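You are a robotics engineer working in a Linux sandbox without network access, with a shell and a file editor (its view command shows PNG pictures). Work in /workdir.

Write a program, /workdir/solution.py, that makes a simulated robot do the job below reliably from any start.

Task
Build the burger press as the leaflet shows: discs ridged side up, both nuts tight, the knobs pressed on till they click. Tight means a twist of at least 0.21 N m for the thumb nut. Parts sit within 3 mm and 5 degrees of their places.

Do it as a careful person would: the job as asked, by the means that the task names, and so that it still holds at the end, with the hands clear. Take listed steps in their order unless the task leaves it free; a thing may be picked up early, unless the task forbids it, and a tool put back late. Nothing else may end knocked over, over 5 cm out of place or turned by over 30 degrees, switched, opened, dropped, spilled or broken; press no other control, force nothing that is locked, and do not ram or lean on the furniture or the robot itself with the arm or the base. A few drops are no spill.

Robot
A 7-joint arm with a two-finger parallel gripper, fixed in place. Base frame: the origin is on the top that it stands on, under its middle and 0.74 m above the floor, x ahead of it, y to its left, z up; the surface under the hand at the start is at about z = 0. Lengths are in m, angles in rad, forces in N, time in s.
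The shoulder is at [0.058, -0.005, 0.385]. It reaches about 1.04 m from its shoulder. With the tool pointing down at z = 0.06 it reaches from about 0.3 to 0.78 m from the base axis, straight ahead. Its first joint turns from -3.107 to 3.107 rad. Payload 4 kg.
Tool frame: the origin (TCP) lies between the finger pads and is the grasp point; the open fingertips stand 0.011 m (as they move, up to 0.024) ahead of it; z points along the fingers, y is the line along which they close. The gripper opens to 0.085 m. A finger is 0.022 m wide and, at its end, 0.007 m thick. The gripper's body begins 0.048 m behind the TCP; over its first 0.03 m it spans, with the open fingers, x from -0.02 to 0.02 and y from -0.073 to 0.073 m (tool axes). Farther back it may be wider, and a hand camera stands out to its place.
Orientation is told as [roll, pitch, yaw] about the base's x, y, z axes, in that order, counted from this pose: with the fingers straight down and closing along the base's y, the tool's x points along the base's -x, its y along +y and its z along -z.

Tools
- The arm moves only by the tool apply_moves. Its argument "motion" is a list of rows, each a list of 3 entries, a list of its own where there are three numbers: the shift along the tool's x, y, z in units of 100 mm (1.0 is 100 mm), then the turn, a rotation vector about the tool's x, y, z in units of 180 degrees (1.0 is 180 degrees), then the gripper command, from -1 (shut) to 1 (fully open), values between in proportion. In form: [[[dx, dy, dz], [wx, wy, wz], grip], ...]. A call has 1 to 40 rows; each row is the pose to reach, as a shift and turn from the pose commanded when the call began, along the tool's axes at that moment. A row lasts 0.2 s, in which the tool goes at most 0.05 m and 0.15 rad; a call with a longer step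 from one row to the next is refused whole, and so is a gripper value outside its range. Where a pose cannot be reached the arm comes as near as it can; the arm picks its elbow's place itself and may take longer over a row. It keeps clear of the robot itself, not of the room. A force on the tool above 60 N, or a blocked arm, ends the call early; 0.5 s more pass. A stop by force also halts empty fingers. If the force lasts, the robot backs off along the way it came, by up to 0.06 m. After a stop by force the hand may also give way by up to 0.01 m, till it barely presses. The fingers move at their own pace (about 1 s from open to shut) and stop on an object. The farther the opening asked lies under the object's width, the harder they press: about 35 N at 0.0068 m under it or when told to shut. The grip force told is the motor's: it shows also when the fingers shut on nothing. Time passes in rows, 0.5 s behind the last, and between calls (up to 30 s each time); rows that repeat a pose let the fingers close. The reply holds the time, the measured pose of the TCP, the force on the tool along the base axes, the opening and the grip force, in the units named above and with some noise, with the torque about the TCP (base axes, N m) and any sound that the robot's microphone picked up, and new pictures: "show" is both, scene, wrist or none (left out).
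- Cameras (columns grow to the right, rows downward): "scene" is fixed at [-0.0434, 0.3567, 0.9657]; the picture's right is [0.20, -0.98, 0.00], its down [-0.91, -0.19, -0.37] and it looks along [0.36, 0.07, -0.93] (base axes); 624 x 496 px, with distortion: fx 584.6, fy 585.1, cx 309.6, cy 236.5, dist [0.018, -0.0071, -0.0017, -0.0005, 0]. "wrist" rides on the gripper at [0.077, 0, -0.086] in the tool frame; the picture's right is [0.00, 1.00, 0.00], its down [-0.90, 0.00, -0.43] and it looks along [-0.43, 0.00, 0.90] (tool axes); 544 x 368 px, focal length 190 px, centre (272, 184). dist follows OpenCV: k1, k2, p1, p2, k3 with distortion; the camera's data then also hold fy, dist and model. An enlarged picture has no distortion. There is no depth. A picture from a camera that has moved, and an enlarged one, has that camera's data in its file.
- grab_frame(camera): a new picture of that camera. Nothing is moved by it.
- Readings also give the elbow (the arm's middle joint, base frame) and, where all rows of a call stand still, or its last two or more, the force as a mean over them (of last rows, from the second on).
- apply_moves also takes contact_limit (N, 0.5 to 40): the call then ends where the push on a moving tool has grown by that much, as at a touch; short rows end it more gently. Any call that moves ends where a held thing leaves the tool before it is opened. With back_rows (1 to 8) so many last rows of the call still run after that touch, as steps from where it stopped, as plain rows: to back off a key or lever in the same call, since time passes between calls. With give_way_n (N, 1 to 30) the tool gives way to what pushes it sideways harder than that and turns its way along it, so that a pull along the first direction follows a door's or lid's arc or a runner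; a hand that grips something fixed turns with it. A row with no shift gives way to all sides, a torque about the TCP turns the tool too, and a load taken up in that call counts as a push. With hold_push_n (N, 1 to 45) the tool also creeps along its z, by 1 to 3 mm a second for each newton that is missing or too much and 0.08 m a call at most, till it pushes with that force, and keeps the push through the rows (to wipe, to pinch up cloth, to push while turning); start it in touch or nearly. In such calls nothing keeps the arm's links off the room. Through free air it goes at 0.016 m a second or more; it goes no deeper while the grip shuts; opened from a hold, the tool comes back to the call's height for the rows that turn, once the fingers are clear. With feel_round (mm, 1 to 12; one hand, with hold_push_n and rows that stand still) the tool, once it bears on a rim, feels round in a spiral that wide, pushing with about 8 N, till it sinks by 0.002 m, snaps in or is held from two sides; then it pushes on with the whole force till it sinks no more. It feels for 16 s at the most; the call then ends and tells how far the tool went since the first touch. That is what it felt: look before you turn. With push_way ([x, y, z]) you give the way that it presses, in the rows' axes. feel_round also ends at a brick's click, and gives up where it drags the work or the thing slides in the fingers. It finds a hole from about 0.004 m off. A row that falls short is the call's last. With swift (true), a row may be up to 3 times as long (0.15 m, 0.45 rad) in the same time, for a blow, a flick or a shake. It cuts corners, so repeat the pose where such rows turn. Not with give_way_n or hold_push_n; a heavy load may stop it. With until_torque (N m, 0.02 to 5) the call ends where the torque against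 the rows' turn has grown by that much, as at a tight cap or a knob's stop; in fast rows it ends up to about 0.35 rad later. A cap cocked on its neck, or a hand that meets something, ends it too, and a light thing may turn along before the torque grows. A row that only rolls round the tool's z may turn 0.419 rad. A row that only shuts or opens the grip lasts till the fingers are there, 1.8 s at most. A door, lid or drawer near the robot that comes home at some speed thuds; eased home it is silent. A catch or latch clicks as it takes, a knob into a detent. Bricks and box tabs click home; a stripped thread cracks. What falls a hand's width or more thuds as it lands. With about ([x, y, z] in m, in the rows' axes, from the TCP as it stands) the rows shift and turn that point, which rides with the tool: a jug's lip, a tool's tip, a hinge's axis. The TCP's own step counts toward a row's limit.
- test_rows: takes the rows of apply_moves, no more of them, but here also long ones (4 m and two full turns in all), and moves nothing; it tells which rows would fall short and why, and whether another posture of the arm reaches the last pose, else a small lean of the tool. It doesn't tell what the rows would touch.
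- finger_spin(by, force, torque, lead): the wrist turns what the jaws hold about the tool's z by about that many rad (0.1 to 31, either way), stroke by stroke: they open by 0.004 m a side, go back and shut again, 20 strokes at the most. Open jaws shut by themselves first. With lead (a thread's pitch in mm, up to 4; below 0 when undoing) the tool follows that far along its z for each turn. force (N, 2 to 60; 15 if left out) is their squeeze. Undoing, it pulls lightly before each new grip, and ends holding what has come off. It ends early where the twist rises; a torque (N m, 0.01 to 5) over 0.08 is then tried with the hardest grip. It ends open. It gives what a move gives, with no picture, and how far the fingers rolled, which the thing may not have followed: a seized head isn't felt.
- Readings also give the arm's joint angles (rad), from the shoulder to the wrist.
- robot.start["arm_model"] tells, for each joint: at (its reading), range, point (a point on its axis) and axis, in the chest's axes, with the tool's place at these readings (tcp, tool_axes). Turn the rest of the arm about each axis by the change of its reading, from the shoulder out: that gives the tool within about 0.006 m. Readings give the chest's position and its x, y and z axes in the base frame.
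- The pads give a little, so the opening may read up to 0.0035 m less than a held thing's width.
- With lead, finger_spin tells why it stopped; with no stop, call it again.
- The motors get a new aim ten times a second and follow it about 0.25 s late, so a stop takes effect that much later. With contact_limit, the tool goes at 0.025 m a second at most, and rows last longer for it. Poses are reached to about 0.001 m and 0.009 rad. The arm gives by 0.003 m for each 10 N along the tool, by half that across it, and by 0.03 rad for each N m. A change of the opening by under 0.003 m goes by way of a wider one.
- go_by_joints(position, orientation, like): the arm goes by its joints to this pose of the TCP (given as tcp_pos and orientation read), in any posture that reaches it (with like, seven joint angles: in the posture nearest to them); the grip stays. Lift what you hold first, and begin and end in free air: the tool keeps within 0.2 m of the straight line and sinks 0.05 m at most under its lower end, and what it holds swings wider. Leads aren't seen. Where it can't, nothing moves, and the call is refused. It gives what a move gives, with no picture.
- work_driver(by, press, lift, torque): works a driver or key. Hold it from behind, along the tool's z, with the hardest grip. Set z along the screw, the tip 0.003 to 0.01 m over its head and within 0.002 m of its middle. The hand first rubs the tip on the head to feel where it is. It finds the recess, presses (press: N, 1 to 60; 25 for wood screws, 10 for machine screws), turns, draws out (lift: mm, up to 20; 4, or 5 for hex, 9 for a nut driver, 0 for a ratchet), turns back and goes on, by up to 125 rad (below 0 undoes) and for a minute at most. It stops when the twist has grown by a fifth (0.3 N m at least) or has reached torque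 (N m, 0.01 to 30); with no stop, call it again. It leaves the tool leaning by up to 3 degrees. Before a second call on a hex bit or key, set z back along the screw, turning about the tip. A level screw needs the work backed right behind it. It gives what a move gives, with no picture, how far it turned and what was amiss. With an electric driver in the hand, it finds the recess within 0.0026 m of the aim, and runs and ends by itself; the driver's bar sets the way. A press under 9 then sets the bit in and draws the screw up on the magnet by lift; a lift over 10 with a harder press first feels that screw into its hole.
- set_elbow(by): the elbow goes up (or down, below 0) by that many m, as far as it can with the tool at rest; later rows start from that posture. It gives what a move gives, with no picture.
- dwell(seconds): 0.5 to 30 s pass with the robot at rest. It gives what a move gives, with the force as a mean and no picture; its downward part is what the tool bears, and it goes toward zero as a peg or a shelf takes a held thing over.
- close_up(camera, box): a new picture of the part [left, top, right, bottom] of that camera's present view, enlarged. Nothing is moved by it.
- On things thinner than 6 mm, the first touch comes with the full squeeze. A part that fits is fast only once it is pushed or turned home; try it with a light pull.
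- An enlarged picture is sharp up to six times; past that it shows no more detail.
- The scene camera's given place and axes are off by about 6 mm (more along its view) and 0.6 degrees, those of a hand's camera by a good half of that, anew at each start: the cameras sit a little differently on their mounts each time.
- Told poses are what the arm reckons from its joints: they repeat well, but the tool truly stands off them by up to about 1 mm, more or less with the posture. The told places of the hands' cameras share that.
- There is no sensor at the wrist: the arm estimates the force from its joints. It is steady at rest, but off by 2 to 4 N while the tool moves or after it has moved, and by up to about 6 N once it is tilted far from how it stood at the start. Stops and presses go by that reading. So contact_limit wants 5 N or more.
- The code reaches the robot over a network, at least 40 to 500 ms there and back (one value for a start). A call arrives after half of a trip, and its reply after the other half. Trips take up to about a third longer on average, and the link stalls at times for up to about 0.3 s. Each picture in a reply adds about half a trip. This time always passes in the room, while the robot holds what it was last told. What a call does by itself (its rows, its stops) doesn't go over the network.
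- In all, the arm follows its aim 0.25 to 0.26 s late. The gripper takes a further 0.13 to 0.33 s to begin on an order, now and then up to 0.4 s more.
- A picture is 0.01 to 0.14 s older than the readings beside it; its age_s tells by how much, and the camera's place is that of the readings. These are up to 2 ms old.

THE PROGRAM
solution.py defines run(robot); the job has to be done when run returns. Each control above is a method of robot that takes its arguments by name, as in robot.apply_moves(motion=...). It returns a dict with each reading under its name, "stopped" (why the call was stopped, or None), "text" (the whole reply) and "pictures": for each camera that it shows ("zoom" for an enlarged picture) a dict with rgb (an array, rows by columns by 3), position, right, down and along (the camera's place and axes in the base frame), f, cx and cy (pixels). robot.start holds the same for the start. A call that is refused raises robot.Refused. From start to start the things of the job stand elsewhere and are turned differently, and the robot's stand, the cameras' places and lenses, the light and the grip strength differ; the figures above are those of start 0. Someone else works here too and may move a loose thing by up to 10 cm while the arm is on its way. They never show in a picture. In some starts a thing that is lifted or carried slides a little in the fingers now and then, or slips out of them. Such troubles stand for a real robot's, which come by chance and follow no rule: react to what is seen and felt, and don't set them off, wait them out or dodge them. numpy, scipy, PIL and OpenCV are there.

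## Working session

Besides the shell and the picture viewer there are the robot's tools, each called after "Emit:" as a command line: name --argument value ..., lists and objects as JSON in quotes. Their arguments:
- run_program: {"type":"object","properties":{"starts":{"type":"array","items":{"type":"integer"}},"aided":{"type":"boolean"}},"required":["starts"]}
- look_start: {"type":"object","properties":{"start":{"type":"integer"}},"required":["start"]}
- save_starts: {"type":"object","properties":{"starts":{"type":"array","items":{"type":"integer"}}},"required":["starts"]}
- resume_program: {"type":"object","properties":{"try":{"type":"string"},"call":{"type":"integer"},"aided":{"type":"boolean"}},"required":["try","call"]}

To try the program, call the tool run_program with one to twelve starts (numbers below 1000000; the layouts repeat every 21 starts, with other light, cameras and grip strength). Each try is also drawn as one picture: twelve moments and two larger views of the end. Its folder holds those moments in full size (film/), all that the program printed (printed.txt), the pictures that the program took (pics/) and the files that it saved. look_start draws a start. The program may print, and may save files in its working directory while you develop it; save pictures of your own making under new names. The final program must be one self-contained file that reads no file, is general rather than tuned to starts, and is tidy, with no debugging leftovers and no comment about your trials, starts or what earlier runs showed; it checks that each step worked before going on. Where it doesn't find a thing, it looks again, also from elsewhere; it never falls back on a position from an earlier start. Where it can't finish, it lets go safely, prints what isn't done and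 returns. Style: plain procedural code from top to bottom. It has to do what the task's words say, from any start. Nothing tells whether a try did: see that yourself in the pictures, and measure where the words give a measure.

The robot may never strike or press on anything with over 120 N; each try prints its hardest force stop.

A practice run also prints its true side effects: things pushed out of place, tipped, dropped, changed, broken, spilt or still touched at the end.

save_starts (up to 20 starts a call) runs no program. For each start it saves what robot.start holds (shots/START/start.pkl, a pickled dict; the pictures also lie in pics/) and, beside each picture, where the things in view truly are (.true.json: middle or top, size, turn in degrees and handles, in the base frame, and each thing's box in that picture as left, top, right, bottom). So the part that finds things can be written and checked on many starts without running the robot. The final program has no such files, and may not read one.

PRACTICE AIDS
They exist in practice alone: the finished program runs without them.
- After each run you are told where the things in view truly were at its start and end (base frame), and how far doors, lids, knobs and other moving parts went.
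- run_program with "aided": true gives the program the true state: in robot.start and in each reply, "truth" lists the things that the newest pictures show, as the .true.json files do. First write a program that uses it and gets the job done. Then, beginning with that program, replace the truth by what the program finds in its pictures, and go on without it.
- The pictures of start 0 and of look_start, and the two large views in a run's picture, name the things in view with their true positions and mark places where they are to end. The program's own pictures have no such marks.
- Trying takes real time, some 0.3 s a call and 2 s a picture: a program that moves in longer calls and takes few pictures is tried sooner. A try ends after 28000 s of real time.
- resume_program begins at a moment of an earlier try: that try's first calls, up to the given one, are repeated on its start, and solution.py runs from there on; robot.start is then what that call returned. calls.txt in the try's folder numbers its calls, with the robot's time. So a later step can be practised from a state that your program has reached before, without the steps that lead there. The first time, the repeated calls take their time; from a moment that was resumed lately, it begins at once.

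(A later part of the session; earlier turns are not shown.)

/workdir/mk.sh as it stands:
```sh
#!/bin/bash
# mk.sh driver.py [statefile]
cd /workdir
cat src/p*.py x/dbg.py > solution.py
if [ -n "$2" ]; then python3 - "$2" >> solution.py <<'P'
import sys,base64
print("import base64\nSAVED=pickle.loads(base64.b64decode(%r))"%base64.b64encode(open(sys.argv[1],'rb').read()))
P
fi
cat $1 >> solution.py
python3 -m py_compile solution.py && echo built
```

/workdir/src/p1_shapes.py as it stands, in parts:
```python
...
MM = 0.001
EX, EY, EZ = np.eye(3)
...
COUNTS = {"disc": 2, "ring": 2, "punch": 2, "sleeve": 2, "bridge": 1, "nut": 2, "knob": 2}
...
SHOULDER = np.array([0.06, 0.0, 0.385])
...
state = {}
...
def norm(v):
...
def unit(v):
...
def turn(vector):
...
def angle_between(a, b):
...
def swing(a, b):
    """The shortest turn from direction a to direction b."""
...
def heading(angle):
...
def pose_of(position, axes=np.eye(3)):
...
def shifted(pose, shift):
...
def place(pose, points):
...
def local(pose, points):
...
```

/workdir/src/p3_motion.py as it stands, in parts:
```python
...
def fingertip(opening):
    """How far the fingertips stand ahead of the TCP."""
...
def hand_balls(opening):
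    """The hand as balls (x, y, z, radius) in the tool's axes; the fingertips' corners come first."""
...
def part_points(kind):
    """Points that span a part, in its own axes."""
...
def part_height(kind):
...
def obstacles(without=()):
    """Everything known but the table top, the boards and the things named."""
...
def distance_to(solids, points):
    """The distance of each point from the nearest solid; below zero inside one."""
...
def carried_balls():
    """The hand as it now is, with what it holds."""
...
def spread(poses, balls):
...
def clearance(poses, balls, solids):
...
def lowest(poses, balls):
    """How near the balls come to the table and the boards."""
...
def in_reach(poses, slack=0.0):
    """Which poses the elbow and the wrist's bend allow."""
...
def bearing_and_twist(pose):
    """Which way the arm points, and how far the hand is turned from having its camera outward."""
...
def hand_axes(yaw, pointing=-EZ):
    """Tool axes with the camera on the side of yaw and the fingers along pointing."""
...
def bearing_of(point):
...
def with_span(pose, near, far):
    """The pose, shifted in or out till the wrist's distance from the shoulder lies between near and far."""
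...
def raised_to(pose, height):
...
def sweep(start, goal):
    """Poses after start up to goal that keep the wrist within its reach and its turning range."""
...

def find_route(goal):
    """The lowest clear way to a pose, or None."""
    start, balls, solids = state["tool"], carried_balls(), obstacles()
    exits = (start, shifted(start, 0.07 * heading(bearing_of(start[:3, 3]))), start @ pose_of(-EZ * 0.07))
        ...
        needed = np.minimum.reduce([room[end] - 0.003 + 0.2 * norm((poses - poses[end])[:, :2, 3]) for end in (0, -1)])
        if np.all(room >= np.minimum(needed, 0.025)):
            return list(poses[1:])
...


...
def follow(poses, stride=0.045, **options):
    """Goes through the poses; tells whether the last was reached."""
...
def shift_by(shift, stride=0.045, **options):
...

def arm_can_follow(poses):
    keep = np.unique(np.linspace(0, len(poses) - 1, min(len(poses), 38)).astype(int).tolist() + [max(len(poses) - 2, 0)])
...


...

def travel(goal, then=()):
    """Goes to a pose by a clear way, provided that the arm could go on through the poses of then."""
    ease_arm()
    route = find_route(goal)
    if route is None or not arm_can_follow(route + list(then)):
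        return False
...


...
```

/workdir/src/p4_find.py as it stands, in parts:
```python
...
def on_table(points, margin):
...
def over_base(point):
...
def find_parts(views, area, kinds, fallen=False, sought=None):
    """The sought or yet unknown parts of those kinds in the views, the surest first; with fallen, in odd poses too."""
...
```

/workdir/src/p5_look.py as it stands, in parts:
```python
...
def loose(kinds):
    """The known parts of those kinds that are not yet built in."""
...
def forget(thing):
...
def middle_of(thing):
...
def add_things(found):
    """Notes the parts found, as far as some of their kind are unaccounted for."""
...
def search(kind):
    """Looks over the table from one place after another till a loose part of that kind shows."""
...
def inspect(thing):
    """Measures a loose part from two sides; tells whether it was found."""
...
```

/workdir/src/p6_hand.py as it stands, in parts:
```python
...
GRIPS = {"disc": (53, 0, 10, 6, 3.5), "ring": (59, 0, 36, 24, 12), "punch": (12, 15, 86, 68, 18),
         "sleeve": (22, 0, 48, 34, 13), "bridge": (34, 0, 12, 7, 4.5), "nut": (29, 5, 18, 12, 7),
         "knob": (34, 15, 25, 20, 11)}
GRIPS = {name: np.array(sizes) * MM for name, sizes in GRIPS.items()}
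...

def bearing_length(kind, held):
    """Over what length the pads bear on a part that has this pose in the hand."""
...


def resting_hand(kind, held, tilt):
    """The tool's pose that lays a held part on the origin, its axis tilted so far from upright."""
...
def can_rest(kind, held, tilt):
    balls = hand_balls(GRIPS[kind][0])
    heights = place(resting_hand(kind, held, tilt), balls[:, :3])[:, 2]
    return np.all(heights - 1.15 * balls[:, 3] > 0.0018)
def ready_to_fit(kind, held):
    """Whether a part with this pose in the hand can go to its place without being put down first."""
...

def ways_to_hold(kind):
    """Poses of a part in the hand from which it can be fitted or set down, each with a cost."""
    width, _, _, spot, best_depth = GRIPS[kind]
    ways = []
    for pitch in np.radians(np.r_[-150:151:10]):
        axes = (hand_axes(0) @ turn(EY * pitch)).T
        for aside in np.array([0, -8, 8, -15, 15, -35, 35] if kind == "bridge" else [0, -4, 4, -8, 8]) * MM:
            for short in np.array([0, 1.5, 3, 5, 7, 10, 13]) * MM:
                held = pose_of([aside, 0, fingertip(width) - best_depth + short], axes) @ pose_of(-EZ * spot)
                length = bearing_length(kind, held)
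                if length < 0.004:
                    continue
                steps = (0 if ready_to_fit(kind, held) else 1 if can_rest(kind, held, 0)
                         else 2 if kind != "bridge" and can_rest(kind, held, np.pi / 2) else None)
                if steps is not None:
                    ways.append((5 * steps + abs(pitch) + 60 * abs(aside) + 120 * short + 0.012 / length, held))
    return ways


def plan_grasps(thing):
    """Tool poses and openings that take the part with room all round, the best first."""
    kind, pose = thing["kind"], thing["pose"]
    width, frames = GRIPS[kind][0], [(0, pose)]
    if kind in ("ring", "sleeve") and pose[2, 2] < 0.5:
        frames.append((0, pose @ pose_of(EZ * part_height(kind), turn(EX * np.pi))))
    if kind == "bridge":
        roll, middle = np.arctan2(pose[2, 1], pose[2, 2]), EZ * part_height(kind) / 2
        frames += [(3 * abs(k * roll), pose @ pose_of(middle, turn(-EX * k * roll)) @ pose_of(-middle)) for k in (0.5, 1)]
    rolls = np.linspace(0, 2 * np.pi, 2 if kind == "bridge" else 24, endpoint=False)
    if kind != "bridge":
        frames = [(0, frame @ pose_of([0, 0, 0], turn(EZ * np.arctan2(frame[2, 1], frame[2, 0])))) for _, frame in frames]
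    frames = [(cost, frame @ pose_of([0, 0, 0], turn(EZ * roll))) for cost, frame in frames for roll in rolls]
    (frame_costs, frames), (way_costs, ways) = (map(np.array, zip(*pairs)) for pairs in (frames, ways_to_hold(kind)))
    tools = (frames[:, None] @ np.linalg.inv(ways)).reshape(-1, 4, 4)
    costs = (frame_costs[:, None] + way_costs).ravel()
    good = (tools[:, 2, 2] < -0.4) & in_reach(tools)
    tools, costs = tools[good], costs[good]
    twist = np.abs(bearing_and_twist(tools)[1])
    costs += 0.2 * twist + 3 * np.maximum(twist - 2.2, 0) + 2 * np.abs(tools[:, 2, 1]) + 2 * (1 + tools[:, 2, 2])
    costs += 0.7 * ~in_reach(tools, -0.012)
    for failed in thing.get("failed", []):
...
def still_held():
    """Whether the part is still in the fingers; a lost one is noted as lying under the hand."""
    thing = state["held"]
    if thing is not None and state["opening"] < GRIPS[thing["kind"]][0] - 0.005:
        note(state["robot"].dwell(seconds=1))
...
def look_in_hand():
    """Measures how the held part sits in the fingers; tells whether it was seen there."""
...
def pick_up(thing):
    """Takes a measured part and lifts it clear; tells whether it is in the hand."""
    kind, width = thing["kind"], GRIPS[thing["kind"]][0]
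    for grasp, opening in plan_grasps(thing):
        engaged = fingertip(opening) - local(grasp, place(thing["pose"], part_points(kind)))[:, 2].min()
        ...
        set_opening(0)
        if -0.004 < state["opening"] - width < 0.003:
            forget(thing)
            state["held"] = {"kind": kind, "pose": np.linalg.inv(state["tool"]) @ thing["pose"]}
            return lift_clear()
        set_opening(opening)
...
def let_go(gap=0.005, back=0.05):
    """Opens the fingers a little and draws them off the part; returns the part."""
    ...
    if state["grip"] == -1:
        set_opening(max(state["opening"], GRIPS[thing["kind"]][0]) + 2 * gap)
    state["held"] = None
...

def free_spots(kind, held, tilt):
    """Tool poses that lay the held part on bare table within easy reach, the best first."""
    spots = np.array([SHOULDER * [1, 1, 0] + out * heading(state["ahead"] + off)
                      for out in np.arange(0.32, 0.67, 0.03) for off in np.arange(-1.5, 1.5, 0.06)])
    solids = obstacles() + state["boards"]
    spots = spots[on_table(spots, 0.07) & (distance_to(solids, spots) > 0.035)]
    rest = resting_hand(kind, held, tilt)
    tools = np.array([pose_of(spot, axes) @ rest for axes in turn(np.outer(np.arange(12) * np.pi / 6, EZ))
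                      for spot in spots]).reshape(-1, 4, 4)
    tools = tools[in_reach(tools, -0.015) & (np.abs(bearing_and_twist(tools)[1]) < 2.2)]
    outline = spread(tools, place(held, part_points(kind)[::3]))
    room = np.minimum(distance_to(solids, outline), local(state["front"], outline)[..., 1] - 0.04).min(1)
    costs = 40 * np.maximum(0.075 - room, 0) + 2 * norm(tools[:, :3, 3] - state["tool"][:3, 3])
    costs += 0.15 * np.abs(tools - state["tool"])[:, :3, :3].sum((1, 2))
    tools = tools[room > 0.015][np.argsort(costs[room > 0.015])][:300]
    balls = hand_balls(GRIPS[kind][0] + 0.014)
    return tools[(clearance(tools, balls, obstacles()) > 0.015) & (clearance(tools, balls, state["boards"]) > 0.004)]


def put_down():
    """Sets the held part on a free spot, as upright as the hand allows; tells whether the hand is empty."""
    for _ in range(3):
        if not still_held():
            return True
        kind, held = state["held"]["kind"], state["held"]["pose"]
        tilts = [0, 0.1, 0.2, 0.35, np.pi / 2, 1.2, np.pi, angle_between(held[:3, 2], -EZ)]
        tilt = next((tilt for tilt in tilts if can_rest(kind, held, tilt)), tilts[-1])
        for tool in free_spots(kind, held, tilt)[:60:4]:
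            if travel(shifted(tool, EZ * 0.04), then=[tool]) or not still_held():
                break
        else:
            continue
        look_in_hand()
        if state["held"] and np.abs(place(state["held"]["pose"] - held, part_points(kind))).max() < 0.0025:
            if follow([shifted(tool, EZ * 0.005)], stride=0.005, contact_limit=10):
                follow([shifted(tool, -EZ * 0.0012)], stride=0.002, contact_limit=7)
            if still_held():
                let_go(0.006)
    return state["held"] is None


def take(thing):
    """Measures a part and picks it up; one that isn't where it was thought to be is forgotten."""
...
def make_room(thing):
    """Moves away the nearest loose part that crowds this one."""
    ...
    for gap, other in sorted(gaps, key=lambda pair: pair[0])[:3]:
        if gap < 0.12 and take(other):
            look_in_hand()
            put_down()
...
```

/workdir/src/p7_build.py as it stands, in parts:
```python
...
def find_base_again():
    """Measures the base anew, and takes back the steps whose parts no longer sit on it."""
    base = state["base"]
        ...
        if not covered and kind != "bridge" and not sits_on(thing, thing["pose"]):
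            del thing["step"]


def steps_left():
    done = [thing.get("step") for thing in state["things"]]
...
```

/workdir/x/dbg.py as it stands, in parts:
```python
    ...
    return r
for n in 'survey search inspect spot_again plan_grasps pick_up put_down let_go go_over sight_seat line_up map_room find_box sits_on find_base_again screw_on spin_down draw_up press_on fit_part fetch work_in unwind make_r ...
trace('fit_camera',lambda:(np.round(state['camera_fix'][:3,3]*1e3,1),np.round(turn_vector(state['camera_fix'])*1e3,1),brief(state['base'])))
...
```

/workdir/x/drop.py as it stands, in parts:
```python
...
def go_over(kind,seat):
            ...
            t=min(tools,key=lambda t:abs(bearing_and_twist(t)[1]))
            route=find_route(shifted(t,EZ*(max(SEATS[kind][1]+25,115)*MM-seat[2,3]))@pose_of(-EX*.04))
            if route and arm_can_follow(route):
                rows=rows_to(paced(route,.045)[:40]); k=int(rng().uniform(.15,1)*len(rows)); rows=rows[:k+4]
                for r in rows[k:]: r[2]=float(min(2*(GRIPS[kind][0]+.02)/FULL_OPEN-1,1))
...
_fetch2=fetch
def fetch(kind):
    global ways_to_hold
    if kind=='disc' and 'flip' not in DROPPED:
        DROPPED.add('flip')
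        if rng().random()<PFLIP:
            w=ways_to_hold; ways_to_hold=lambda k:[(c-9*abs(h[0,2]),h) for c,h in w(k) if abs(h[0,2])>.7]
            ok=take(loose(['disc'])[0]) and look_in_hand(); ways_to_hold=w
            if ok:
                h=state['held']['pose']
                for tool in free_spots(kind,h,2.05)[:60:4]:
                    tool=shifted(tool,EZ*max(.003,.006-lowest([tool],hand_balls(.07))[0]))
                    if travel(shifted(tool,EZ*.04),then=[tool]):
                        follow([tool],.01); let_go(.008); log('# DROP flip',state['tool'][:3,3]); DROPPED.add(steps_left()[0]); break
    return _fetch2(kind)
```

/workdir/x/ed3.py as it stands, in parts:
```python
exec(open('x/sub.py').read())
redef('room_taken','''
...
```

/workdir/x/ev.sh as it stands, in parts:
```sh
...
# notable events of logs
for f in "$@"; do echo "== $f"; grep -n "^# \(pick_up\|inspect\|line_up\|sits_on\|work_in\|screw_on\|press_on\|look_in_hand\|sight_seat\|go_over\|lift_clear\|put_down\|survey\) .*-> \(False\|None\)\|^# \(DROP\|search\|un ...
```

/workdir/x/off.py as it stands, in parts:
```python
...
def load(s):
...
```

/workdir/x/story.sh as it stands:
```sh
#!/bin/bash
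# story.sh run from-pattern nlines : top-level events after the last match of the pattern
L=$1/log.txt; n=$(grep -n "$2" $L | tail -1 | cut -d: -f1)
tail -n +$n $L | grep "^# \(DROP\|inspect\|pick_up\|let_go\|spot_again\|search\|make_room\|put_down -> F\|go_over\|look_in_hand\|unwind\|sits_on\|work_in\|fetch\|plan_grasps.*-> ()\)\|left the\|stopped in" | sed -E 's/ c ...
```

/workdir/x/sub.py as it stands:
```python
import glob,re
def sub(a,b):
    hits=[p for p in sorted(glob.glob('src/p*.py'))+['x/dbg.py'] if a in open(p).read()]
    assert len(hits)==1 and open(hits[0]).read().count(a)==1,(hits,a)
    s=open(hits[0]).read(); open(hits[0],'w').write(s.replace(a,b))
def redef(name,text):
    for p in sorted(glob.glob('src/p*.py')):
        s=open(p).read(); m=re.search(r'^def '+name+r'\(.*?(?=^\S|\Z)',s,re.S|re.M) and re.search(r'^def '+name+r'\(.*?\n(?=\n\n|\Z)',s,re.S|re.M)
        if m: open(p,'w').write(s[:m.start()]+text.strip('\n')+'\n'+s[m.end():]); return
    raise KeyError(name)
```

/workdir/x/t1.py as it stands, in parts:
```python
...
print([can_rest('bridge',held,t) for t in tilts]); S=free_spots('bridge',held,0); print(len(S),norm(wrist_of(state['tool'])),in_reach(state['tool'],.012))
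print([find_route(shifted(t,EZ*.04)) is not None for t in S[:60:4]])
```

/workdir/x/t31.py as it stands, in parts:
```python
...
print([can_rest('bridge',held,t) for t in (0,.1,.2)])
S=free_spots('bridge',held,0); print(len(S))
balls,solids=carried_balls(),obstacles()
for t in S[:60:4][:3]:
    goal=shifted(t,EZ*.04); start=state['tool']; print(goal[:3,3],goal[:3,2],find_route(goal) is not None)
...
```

```bash
cd /workdir && export OMP_NUM_THREADS=1 OPENBLAS_NUM_THREADS=1 && cat > x/ed4.py <<'E'
exec(open('x/sub.py').read())
sub('''def arm_can_follow(''','''def feel_way(goal, stride, limit):
    """Goes to a pose; tells whether it got there. A touch counts when it comes twice at the same spot."""
    back, touch = unit(state["tool"][:3, 3] - goal[:3, 3]), np.full(3, np.inf)
    for _ in range(4):
        if follow([goal], stride, contact_limit=limit):
            return True
        if norm(state["tool"][:3, 3] - touch) < 0.003:
            break
        touch = state["tool"][:3, 3]
        shift_by(0.005 * back)
    return False


def arm_can_follow(''')
sub('''def bearing_length(''','''def width_in_hand(kind, held):
    """How wide a part is between the fingers: across it, or from face to face."""
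    return part_height(kind) if abs(held[1, 2]) > 0.7 else GRIPS[kind][0]


def bearing_length(''')
sub('''    balls = hand_balls(GRIPS[kind][0])
    heights''','''    balls = hand_balls(width_in_hand(kind, held))
    heights''')
redef('ways_to_hold','''
def ways_to_hold(kind):
    """Poses of a part in the hand from which it can be fitted or set down, each with a cost."""
    width, _, _, spot, best_depth = GRIPS[kind]
    offsets = np.outer([0, -4, 4, -8, 8], [MM, 0])
    if kind == "bridge":
        offsets = np.outer([0, -8, 8, -15, 15, -35, 35, -70, 70, -106, 106], [0, MM])
    ways = []
    for pitch in np.radians(np.r_[-150:151:10]):
        axes = (hand_axes(0) @ turn(EY * pitch)).T
        for (aside, along), short in product(offsets, np.array([0, 1.5, 3, 5, 7, 10, 13]) * MM):
            held = pose_of([aside, 0, fingertip(width) - best_depth + short], axes) @ pose_of([along, 0, -spot])
            length = bearing_length(kind, held)
            if length < 0.004:
                continue
            steps = (0 if ready_to_fit(kind, held) else 1 if can_rest(kind, held, 0)
                     else 2 if kind != "bridge" and can_rest(kind, held, np.pi / 2) else None)
            if steps is not None:
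                ways.append((5 * steps + abs(pitch) + 60 * abs(aside + along) + 120 * short + 0.012 / length, held))
    return ways


def ways_by_faces(kind):
    """Poses of a part that the fingers hold by its two faces, only to move it, each with a cost."""
    height, radius = part_height(kind), part_points(kind)[:, 1].max()
    ways = []
    for side, pitch, depth in product((-1, 1), (0, -0.4, 0.4), (0.017, 0.012)):
        rim = pose_of(EZ * (fingertip(height) - depth), turn(EY * pitch))
        held = rim @ pose_of(EZ * radius, turn(EX * side * np.pi / 2)) @ pose_of(-EZ * height / 2)
        ways.append((16 + abs(pitch) - 100 * depth, held))
    return ways


def grasp_frames(kind, pose):
    """Poses that are as good as the part's own for gripping it, each with a cost."""
    frames, spins = [(0, pose)], np.arange(24) * np.pi / 12
    if kind in ("ring", "sleeve") and pose[2, 2] < 0.5:
        frames.append((0, pose @ pose_of(EZ * part_height(kind), turn(EX * np.pi))))
    if kind == "bridge":
        roll, middle, spins = np.arctan2(pose[2, 1], pose[2, 2]), EZ * part_height(kind) / 2, (0, np.pi)
        frames += [(3 * abs(back), pose @ pose_of(middle, turn(-EX * back)) @ pose_of(-middle))
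                   for back in (roll / 2, roll) if abs(back) < 0.7]
    else:
        frames = [(0, frame @ pose_of([0, 0, 0], turn(EZ * np.arctan2(frame[2, 1], frame[2, 0]))))
                  for _, frame in frames]
    return [(cost, frame @ pose_of([0, 0, 0], turn(EZ * spin))) for cost, frame in frames for spin in spins]


def roomy_grasps(thing, ways):
    """The grasps in those ways that have room all round, as (cost, tool pose, opening)."""
    frame_costs, frames = map(np.array, zip(*grasp_frames(thing["kind"], thing["pose"])))
    way_costs, ways = map(np.array, zip(*ways))
    width, solids = width_in_hand(thing["kind"], ways[0]), obstacles([thing])
    tools = (frames[:, None] @ np.linalg.inv(ways)).reshape(-1, 4, 4)
    costs = (frame_costs[:, None] + way_costs).ravel()
    good = (tools[:, 2, 2] < -0.4) & in_reach(tools)
    tools, costs = tools[good], costs[good]
    twist = np.abs(bearing_and_twist(tools)[1])
    costs += 0.2 * twist + 3 * np.maximum(twist - 2.2, 0) + 2 * np.abs(tools[:, 2, 1]) + 2 * (1 + tools[:, 2, 2])
    costs += 0.7 * ~in_reach(tools, -0.012)
    for failed in thing.get("failed", []):
        costs += 4 * (np.abs(tools[:, :3, 1] @ failed[:3, 1]) > 0.9) * (tools[:, :3, 2] @ failed[:3, 2] > 0.97)
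    order, plans = np.argsort(costs), []
    while len(order) and len(plans) < 600:
        batch, order = order[:900], order[900:]
        batch = batch[lowest(tools[batch], hand_balls(width)) > 0.0017]
        for gap, gap_cost in ((0.007, 0), (0.003, 0.8)):
            balls = hand_balls(width + 2 * gap)
            room = np.minimum(*(clearance(tools[batch] @ pose_of(-EZ * back), balls, solids) for back in (0, 0.03)))
            good = (room > 0.0015) & (lowest(tools[batch], balls * [1, 1, 1, 1.15]) > 0.0017)
            totals = costs[batch] + gap_cost + 250 * np.maximum(0.012 - room, 0)
            plans += [(total, tools[i], width + 2 * gap) for total, i in zip(totals[good], batch[good])]
    return plans
''')
redef('plan_grasps','''
def plan_grasps(thing):
    """Tool poses and openings that take the part, the best first and no two alike."""
    plans, chosen = roomy_grasps(thing, ways_to_hold(thing["kind"])), []
    if thing["kind"] != "punch":
        plans += roomy_grasps(thing, ways_by_faces(thing["kind"]))
    for _, tool, opening in sorted(plans, key=lambda plan: plan[0]):
        if len(chosen) < 12 and all(np.abs(tool - other)[:3, :3].max() > 0.15 for other, _ in chosen):
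            chosen.append((tool, opening))
    return chosen
''')
sub('state["opening"] < GRIPS[thing["kind"]][0] - 0.005:','state["opening"] < width_in_hand(thing["kind"], thing["pose"]) - 0.005:')
redef('lift_clear','''
def drag_clear():
    """Draws a bridge that is held by one end to where it has more room, and leaves it there."""
    balls, solids = carried_balls(), obstacles()
    ways = [[shifted(state["tool"], EZ * 0.004 + heading(angle) * length) for length in np.arange(10) * 0.01]
            for angle in np.arange(16) * np.pi / 8]
    merits = [20 * np.minimum(clearance(way, balls, solids + state["boards"]), 0).sum() + in_reach(way).all()
              + on_table(spread(way, balls), 0.02).all() + clearance(way, balls, solids)[-1] for way in ways]
    follow(ways[np.argmax(merits)], 0.005, contact_limit=15)
    shift_by(EZ * (0.002 - lowest([state["tool"]], hand_balls(state["opening"]))[0]), 0.003, contact_limit=10)
    if still_held():
        let_go()


def lift_clear():
    """Lifts the held part off the table or off the press, or lets go of it; tells whether it is still held."""
    kind, held = state["held"]["kind"], state["held"]["pose"]
    points = place(state["tool"] @ held, part_points(kind))
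    if kind == "bridge" and abs(local(held, EZ * fingertip(state["opening"]))[0]) > 0.055:
        drag_clear()
    elif over_base(points.mean(0)):
        if not feel_way(shifted(state["tool"], EZ * max(0.14 - points[:, 2].min(), 0.01)), 0.005, 12) and still_held():
            let_go()
    else:
        lifted = shifted(state["tool"], EZ * 0.014)
        follow([lifted, lifted @ pose_of(-EZ * 0.03)], stride=0.015)
    return still_held()
''')
sub('''    kind, width = thing["kind"], GRIPS[thing["kind"]][0]
    for grasp''','''    kind = thing["kind"]
    for grasp''')
sub('''        if -0.004 < state["opening"] - width < 0.003:
            forget(thing)
            state["held"] = {"kind": kind, "pose": np.linalg.inv(state["tool"]) @ thing["pose"]}
''','''        held = np.linalg.inv(state["tool"]) @ thing["pose"]
        if -0.004 < state["opening"] - width_in_hand(kind, held) < 0.003:
            forget(thing)
            state["held"] = {"kind": kind, "pose": held}
''')
sub('''max(state["opening"], GRIPS[thing["kind"]][0]) + 2 * gap''','''max(state["opening"], width_in_hand(thing["kind"], state["held"]["pose"])) + 2 * gap''')
redef('free_spots','''
def free_spots(kind, held, tilt):
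    """Tool poses that lay the held part on bare table where it can be taken up again, the best first."""
    spots = np.array([SHOULDER * [1, 1, 0] + out * heading(state["ahead"] + off)
                      for out in np.arange(0.32, 0.67, 0.03) for off in np.arange(-1.5, 1.5, 0.06)])
    solids = obstacles() + state["boards"]
    spots = spots[on_table(spots, 0.07) & (distance_to(solids, spots) > 0.035)]
    rest = resting_hand(kind, held, tilt)
    retake = pose_of(rest[:3, 3], hand_axes(0, unit(-(rest @ held)[:3, 2] - 1.1 * EZ)))
    places = np.array([pose_of(spot, axes) for axes in turn(np.outer(np.arange(12) * np.pi / 6, EZ))
                       for spot in spots]).reshape(-1, 4, 4)
    places = places[in_reach(places @ rest, -0.015) & in_reach(places @ retake, -0.015)
                    & (np.abs(bearing_and_twist(places @ rest)[1]) < 2.2)]
    tools = places @ rest
    outline = spread(tools, place(held, part_points(kind)[::3]))
    room = np.minimum(distance_to(solids, outline), local(state["front"], outline)[..., 1] - 0.04).min(1)
    costs = 40 * np.maximum(0.075 - room, 0) + 2 * norm(tools[:, :3, 3] - state["tool"][:3, 3])
    costs += 0.15 * np.abs(tools - state["tool"])[:, :3, :3].sum((1, 2))
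    places = places[room > 0.015][np.argsort(costs[room > 0.015])][:400]
    tools, balls = places @ rest, hand_balls(width_in_hand(kind, held) + 0.014)
    return tools[(clearance(tools, balls, obstacles()) > 0.015) & (clearance(tools, balls, state["boards"]) > 0.004)
                 & (clearance(places @ retake, balls[balls[:, 0] == 0], obstacles()) > 0.015)]
''')
sub('''            if follow([shifted(tool, EZ * 0.005)], stride=0.005, contact_limit=10):''','''            if feel_way(shifted(tool, EZ * 0.005), 0.005, 10):''')
redef('take','''
def locate(thing):
    """Measures a part; one that isn't where it was thought to be is forgotten."""
    if inspect(thing):
        return True
    state["mistaken"].append((thing["kind"], middle_of(thing)))
    forget(thing)
    return False
''')
sub('''        if gap < 0.12 and take(other):
''','''        if gap < 0.12 and locate(other) and pick_up(other):
''')
redef('fetch','''
def fetch(kind):
    """Gets a part of that kind into the hand, held so that it can be fitted; tells whether that worked."""
    for _ in range(16):
        if not put_down() or not (loose([kind]) or search(kind)):
            return False
        thing = min(loose([kind]), key=lambda part: 3 * part.get("blocked", 0) + len(part.get("failed", [])) // 2
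                    - 7 * over_base(middle_of(part)))
        if thing.get("blocked"):
            make_room(thing)
        if put_down() and locate(thing) and pick_up(thing) and look_in_hand():
            if ready_to_fit(kind, state["held"]["pose"]):
                return True
    return False
''')
sub('''            del thing["step"]
''','''            del thing["step"]
    if views:
        add_things(find_parts(views, (middle, 0.2), filter(unaccounted, COUNTS), True))
''')
sub('''    """Measures the base anew, and takes back the steps whose parts no longer sit on it."""''','''    """Measures the base anew, takes back the steps whose parts no longer sit on it, and looks for lost parts."""''')
sub("make_room lift_clear'","make_room lift_clear drag_clear'")
E
python3 x/ed4.py && sed -i 's/ok=take(loose(\[.disc.\])\[0\])/th=loose(["disc"])[0]; ok=locate(th) and pick_up(th)/' x/drop.py && cat > x/t_plan.py <<'E'
exec(open('x/off.py').read())
def show(d,st,kind,mid,axis,xdir=None):
    state.update(pickle.load(open(f'runs/025_start{d}/state_{st}.pkl','rb')))
    th=loose([kind])[0]; z=unit(np.array(axis,float))
    R=swing(EZ,z) if xdir is None else np.column_stack([xdir(z),np.cross(z,xdir(z)),z])
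    th['pose']=pose_of(mid,R)@pose_of(-EZ*part_height(kind)/2); t=time.process_time(); P=plan_grasps(th)
    print(d,kind,len(P),f'{time.process_time()-t:.1f}s')
    for g,o in P[:3]:
        h=np.linalg.inv(g)@th['pose']; print('   ',g[:3,3],g[:3,2],o,'held',h[:3,3],h[:3,2])
    if P:
        g,o=P[0]; h=np.linalg.inv(g)@th['pose']; forget(th); state.update(tool=g,held=dict(kind=kind,pose=h),opening=o-.01)
        ok=[t for t in (0,.1,.2,.35,.9,1.57) if can_rest(kind,h,t)]; print('   rest',ok,len(free_spots(kind,h,ok[0])))
show(26,424,'bridge',[.432,.2395,.026],EZ,lambda z:state['base']['pose'][:3,0])
show(28,469,'bridge',[.325,-.084,.017],[.762,.646,0],lambda z:np.cross(EZ,z))
show(30,391,'sleeve',[.322,-.066,.011],[-.66,.74,0])
for a in (0,.8,1.57,2.4): show(33,189,'ring',[.116,-.083,.0295],heading(a))
show(37,524,'punch',[.398,.041,.063],[.78,.612,.132])
show(22,707,'punch',[.311,-.0105,.0175],[-.94,.19,-.25])
show(22,707,'punch',[.45,-.2,.05],EZ)
E
python3 x/t_plan.py; python3 x/t31.py | grep "True\|False"; x/story.sh runs/025_start33 "CHECKPOINT ring" 60 | grep -v "look_in_hand\|spot_again.*None" | tail -12
```

```text
26 bridge 8 3.2s
    [0.429 0.134 0.045] [ 0.  0. -1.] 0.048 held [0.106 0.    0.025] [ 0.  0. -1.]
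    [0.429 0.134 0.045] [ 0.  0. -1.] 0.048 held [-0.106  0.     0.025] [ 0.  0. -1.]
    [0.429 0.13  0.047] [ 0.005  0.174 -0.985] 0.048 held [ 0.103 -0.     0.045] [ 0.174  0.    -0.985]
   rest [0, 0.1, 0.2, 0.35, 0.9, 1.57] 312
28 bridge 4 2.8s
    [ 0.325 -0.084  0.041] [ 0.  0. -1.] 0.026000000000000002 held [-0.     0.006  0.024] [-0. -1.  0.]
    [ 0.327 -0.086  0.04 ] [-0.252  0.297 -0.921] 0.026000000000000002 held [0.007 0.006 0.023] [ 0. -1.  0.]
    [ 0.325 -0.084  0.041] [ 0.  0. -1.] 0.026000000000000002 held [ 0.    -0.006  0.024] [0. 1. 0.]
   rest [0.9, 1.57] 109
30 sleeve 3 1.3s
    [ 0.32  -0.068  0.026] [-0.103 -0.092 -0.99 ] 0.062 held [0.004 0.024 0.014] [-0. -1. -0.]
    [ 0.311 -0.075  0.025] [ 0.528  0.471 -0.707] 0.062 held [ 0.    -0.024  0.02 ] [-0.  1. -0.]
    [ 0.312 -0.075  0.026] [ 0.595  0.531 -0.603] 0.062 held [-0.004  0.024  0.019] [-0. -1. -0.]
   rest [1.57] 325
33 ring 9 1.5s
    [ 0.123 -0.085  0.037] [-0.643  0.198 -0.74 ] 0.07300000000000001 held [0.014 0.    0.022] [-0.766  0.    -0.643]
    [ 0.129 -0.089  0.04 ] [-0.5    0.433 -0.75 ] 0.07300000000000001 held [-0.021  0.     0.026] [ 0.866 -0.    -0.5  ]
    [ 0.135 -0.09   0.041] [-0.342  0.47  -0.814] 0.07300000000000001 held [-0.031  0.     0.025] [ 0.94   0.    -0.342]
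   rest [0, 0.1, 0.2, 0.35, 0.9, 1.57] 206
33 ring 2 1.5s
    [ 0.143 -0.109  0.044] [-0.566  0.55  -0.615] 0.05 held [-0.011  0.018  0.038] [ 0. -1. -0.]
    [ 0.143 -0.109  0.044] [-0.566  0.55  -0.615] 0.05 held [ 0.011 -0.018  0.038] [-0.  1. -0.]
   rest [0.35, 0.9, 1.57] 187
33 ring 3 1.5s
    [ 0.116 -0.108  0.031] [ 0.13   0.866 -0.483] 0.07300000000000001 held [0.002 0.    0.007] [0.5   0.    0.866]
    [ 0.111 -0.106  0.038] [ 0.251  0.866 -0.433] 0.065 held [-0.006  0.     0.01 ] [0.5   0.    0.866]
    [ 0.13  -0.083  0.066] [-0.615  0.    -0.789] 0.042 held [-0.011 -0.018  0.038] [ 0.  1. -0.]
   rest [1.57] 114
33 ring 10 1.5s
    [ 0.127 -0.095  0.033] [-0.453  0.64  -0.621] 0.07300000000000001 held [0.004 0.    0.001] [-0.643 -0.     0.766]
    [ 0.128 -0.094  0.028] [-0.565  0.517 -0.643] 0.07300000000000001 held [-0.     0.    -0.002] [-0.643  0.     0.766]
    [ 0.124 -0.092  0.033] [-0.551  0.68  -0.483] 0.07300000000000001 held [-0.006  0.    -0.003] [ 0.5   -0.     0.866]
   rest [1.57] 159
37 punch 12 2.4s
    [0.413 0.053 0.084] [-0.033 -0.026 -0.999] 0.026000000000000002 held [-0.067  0.     0.031] [ 0.985 -0.    -0.174]
    [0.415 0.055 0.084] [-0.169 -0.133 -0.977] 0.026000000000000002 held [-0.064 -0.     0.042] [ 0.94   0.    -0.342]
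    [0.415 0.054 0.084] [-0.3   -0.235 -0.924] 0.026000000000000002 held [-0.055 -0.     0.053] [ 0.866  0.    -0.5  ]
   rest [0, 0.1, 0.2, 0.35, 0.9, 1.57] 145
22 punch 12 1.5s
    [ 0.298 -0.008  0.028] [-0.26   0.053 -0.964] 0.026000000000000002 held [ 0.059 -0.    -0.018] [-0.866 -0.     0.5  ]
    [ 0.295 -0.007  0.029] [-0.092  0.019 -0.996] 0.026000000000000002 held [ 0.064 -0.    -0.007] [-0.94  -0.     0.342]
    [ 0.297 -0.003  0.031] [-0.148 -0.218 -0.965] 0.026000000000000002 held [ 0.064  0.    -0.004] [-0.94   0.     0.342]
   rest [0.9, 1.57] 145
22 punch 12 1.6s
    [ 0.45  -0.2    0.074] [ 0.  0. -1.] 0.026000000000000002 held [0.    0.    0.074] [ 0.  0. -1.]
    [ 0.45  -0.2    0.074] [ 0.  0. -1.] 0.026000000000000002 held [0.    0.    0.074] [ 0.  0. -1.]
    [ 0.45  -0.2    0.074] [ 0.  0. -1.] 0.026000000000000002 held [ 0.    -0.     0.074] [ 0.  0. -1.]
   rest [0, 0.1, 0.2, 0.35, 0.9] 394
[np.True_, np.True_, np.True_]
[ 0.314 -0.396  0.067] [-0.558 -0.322 -0.765] False
[ 0.318 -0.428  0.067] [ 0.558  0.322 -0.765] False
[ 0.302 -0.434  0.067] [-0.322 -0.558 -0.765] False
inspect ring<[101.6,-94.4,29.1] z[0.78,0.62,0.00]> -> True  v112
plan_grasps ring<[101.6,-94.4,29.1] z[0.78,0.62,0.00]> -> ()  v112
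pick_up ring<[101.6,-94.4,29.1] z[0.78,0.62,0.00]> -> False  v112
make_room ring<[101.6,-94.4,29.1] z[0.78,0.62,0.00]> -> None  v112
inspect ring<[129.6,-72.2,29.3] z[-0.77,-0.62,0.0]> -> True  v114
plan_grasps ring<[129.6,-72.2,29.3] z[-0.77,-0.62,0.0]> -> ()  v114
pick_up ring<[129.6,-72.2,29.3] z[-0.77,-0.62,0.0]> -> False  v114
make_room ring<[129.6,-72.2,29.3] z[-0.77,-0.62,0.0]> -> None  v114
inspect ring<[101.4,-94.3,28.9] z[0.77,0.62,0.00]> -> True  v116
plan_grasps ring<[101.4,-94.3,28.9] z[0.77,0.62,0.00]> -> ()  v116
pick_up ring<[101.4,-94.3,28.9] z[0.77,0.62,0.00]> -> False  v116
fetch ring -> False  v116
```

```bash
cd /workdir && export OMP_NUM_THREADS=1 OPENBLAS_NUM_THREADS=1 && python3 - <<'E'
s=open('x/t31.py').read()
s=s[:s.index('for t in S[:60:4]')]+'''
print([find_route(shifted(t,EZ*.04)) is not None for t in S[:60:4]])
goal=shifted(S[0],EZ*.04); start=state['tool']
for first in (shifted(start, 0.07 * heading(bearing_of(start[:3, 3]))), start @ pose_of(-EZ * 0.07)):
  for rise,det in ((.1,0),(.15,.52)):
        c=[raised_to(p,max(first[2,3],goal[2,3])+rise) for p in (first,goal)]
        c=[start,first,c[0]]+[with_span(p,det,1) for p in c if det]+[c[1],goal]
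        poses=np.array([start]+[p for a,b in zip(c,c[1:]) for p in sweep(a,b)])
        print(rise,''.join('.x'[1-int(k)] for k in in_reach(poses,.012)),(clearance(poses,balls,solids)*1e3).round().astype(int).tolist(),(lowest(poses,balls)*1e3).round().astype(int).tolist()[:8])
'''
open('x/t31.py','w').write(s)
E
python3 x/t31.py | tail -5
```

```text
[False, False, False, False, False, False, False, False, False, False, False, False, False, False, False]
0.1 .................................. [17, 22, 16, 1, 2, 8, 14, 27, 39, 51, 65, 64, 62, 59, 61, 61, 62, 63, 68, 70, 85, 109, 102, 91, 80, 69, 58, 47, 36, 36, 36, 36, 36, 36] [37, 37, 37, 37, 57, 77, 97, 117]
0.15 .............................................. [17, 22, 16, 1, 4, 11, 23, 39, 50, 69, 62, 57, 55, 55, 58, 57, 57, 54, 52, 58, 78, 103, 118, 111, 105, 99, 93, 88, 82, 77, 72, 67, 62, 57, 52, 46, 41, 36, 36, 36, 36, 36, 36, 36, 36, 36] [37, 37, 37, 37, 62, 87, 112, 137]
0.1 .................................. [17, 4, 15, 26, 30, 44, 62, 81, 89, 66, 46, 35, 36, 49, 60, 78, 96, 98, 109, 115, 103, 92, 81, 70, 59, 47, 36, 36, 36, 36, 36, 36, 36, 36] [37, 55, 73, 91, 111, 131, 151, 171]
0.15 ............................................ [17, 4, 15, 26, 33, 53, 76, 89, 89, 89, 100, 113, 129, 125, 120, 115, 113, 112, 105, 98, 92, 86, 81, 76, 71, 67, 63, 59, 55, 51, 48, 44, 40, 36, 36, 36, 36, 36, 36, 36, 36, 36, 36, 36] [37, 55, 73, 91, 116, 141, 166, 191]
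```

```bash
cd /workdir && export OMP_NUM_THREADS=1 OPENBLAS_NUM_THREADS=1 && cat > x/ed5.py <<'E'
exec(open('x/sub.py').read())
sub('''def find_route(goal):
    """The lowest clear way to a pose, or None."""''','''def find_route(goal, margin):
    """The lowest way to a pose that keeps that margin from all things between its ends, or None."""''')
sub('np.minimum(needed, 0.025)','np.minimum(needed, margin)')
sub('def travel(goal, then=()):','def travel(goal, then=(), margin=0.025):')
sub('route = find_route(goal)\n','route = find_route(goal, margin)\n')
redef('put_down','''
def put_down():
    """Sets the held part on a free spot, as upright as the hand allows; tells whether the hand is empty."""
    for margin in (0.025, 0.025, 0.012, 0.003, 0.003):
        if not still_held():
            return True
        kind, held = state["held"]["kind"], state["held"]["pose"]
        steady = [0, 0.1, 0.2, 0.35] + [0.6, 0.9] * (kind == "bridge")
        tilts = steady + [np.pi / 2, 1.2, np.pi, angle_between(held[:3, 2], -EZ)]
        tilt = next((tilt for tilt in tilts if can_rest(kind, held, tilt)), tilts[-1])
        for tool in free_spots(kind, held, tilt)[:60:4]:
            if travel(shifted(tool, EZ * 0.04), [tool], margin) or not still_held():
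                break
        else:
            continue
        look_in_hand()
        if state["held"] and np.abs(place(state["held"]["pose"] - held, part_points(kind))).max() < 0.0025:
            if feel_way(shifted(tool, EZ * 0.005), 0.005, 10):
                follow([shifted(tool, -EZ * 0.0012)], stride=0.002, contact_limit=7)
            if still_held():
                let_go(0.006)
    return state["held"] is None
''')
E
python3 x/ed5.py; sed -i 's/pose_of(-EX\*.04))$/pose_of(-EX*.04),.025)/; s/paced(route,.045)/paced(route,.03)/' x/drop.py; grep -n "find_route" x/drop.py; sed -i 's/find_route(shifted(t,EZ\*.04))/find_route(shifted(t,EZ*.04),.003)/' x/t31.py; python3 x/t31.py | tail -5 | head -1; python3 -m pyflakes --version; ./mk.sh x/none.py; python3 - <<'E'
import ast,builtins,glob
src=''.join(open(f).read() for f in sorted(glob.glob('src/p*.py')))
t=ast.parse(src); defined=set(dir(builtins))
for n in ast.walk(t):
    if isinstance(n,ast.FunctionDef): defined.add(n.name)
    if isinstance(n,ast.arg): defined.add(n.arg)
    if isinstance(n,ast.Name) and isinstance(n.ctx,ast.Store): defined.add(n.id)
    if isinstance(n,ast.alias): defined.add(n.asname or n.name)
    if isinstance(n,ast.ExceptHandler): defined.add(n.name)
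used={n.id for n in ast.walk(t) if isinstance(n,ast.Name) and isinstance(n.ctx,ast.Load)}
print('undefined',used-defined,'unused',[n.name for n in t.body if isinstance(n,ast.FunctionDef) and n.name not in used])
print([(i+1,len(l)) for i,l in enumerate(src.split('\n')) if len(l)>120])
E
```

```text
13:            route=find_route(shifted(t,EZ*(max(SEATS[kind][1]+25,115)*MM-seat[2,3]))@pose_of(-EX*.04),.025)
[True, True, True, True, True, True, True, True, True, True, True, True, True, True, True]
built
undefined set() unused ['run']
[(584, 121), (929, 124), (937, 125)]
python3.13: No module named pyflakes
```

```bash
cd /workdir && ./mk.sh x/drop.py && free -m | head -2
```

```text
built
               total        used        free      shared  buff/cache   available
Mem:            3984         355        3537          13         344        3629
```

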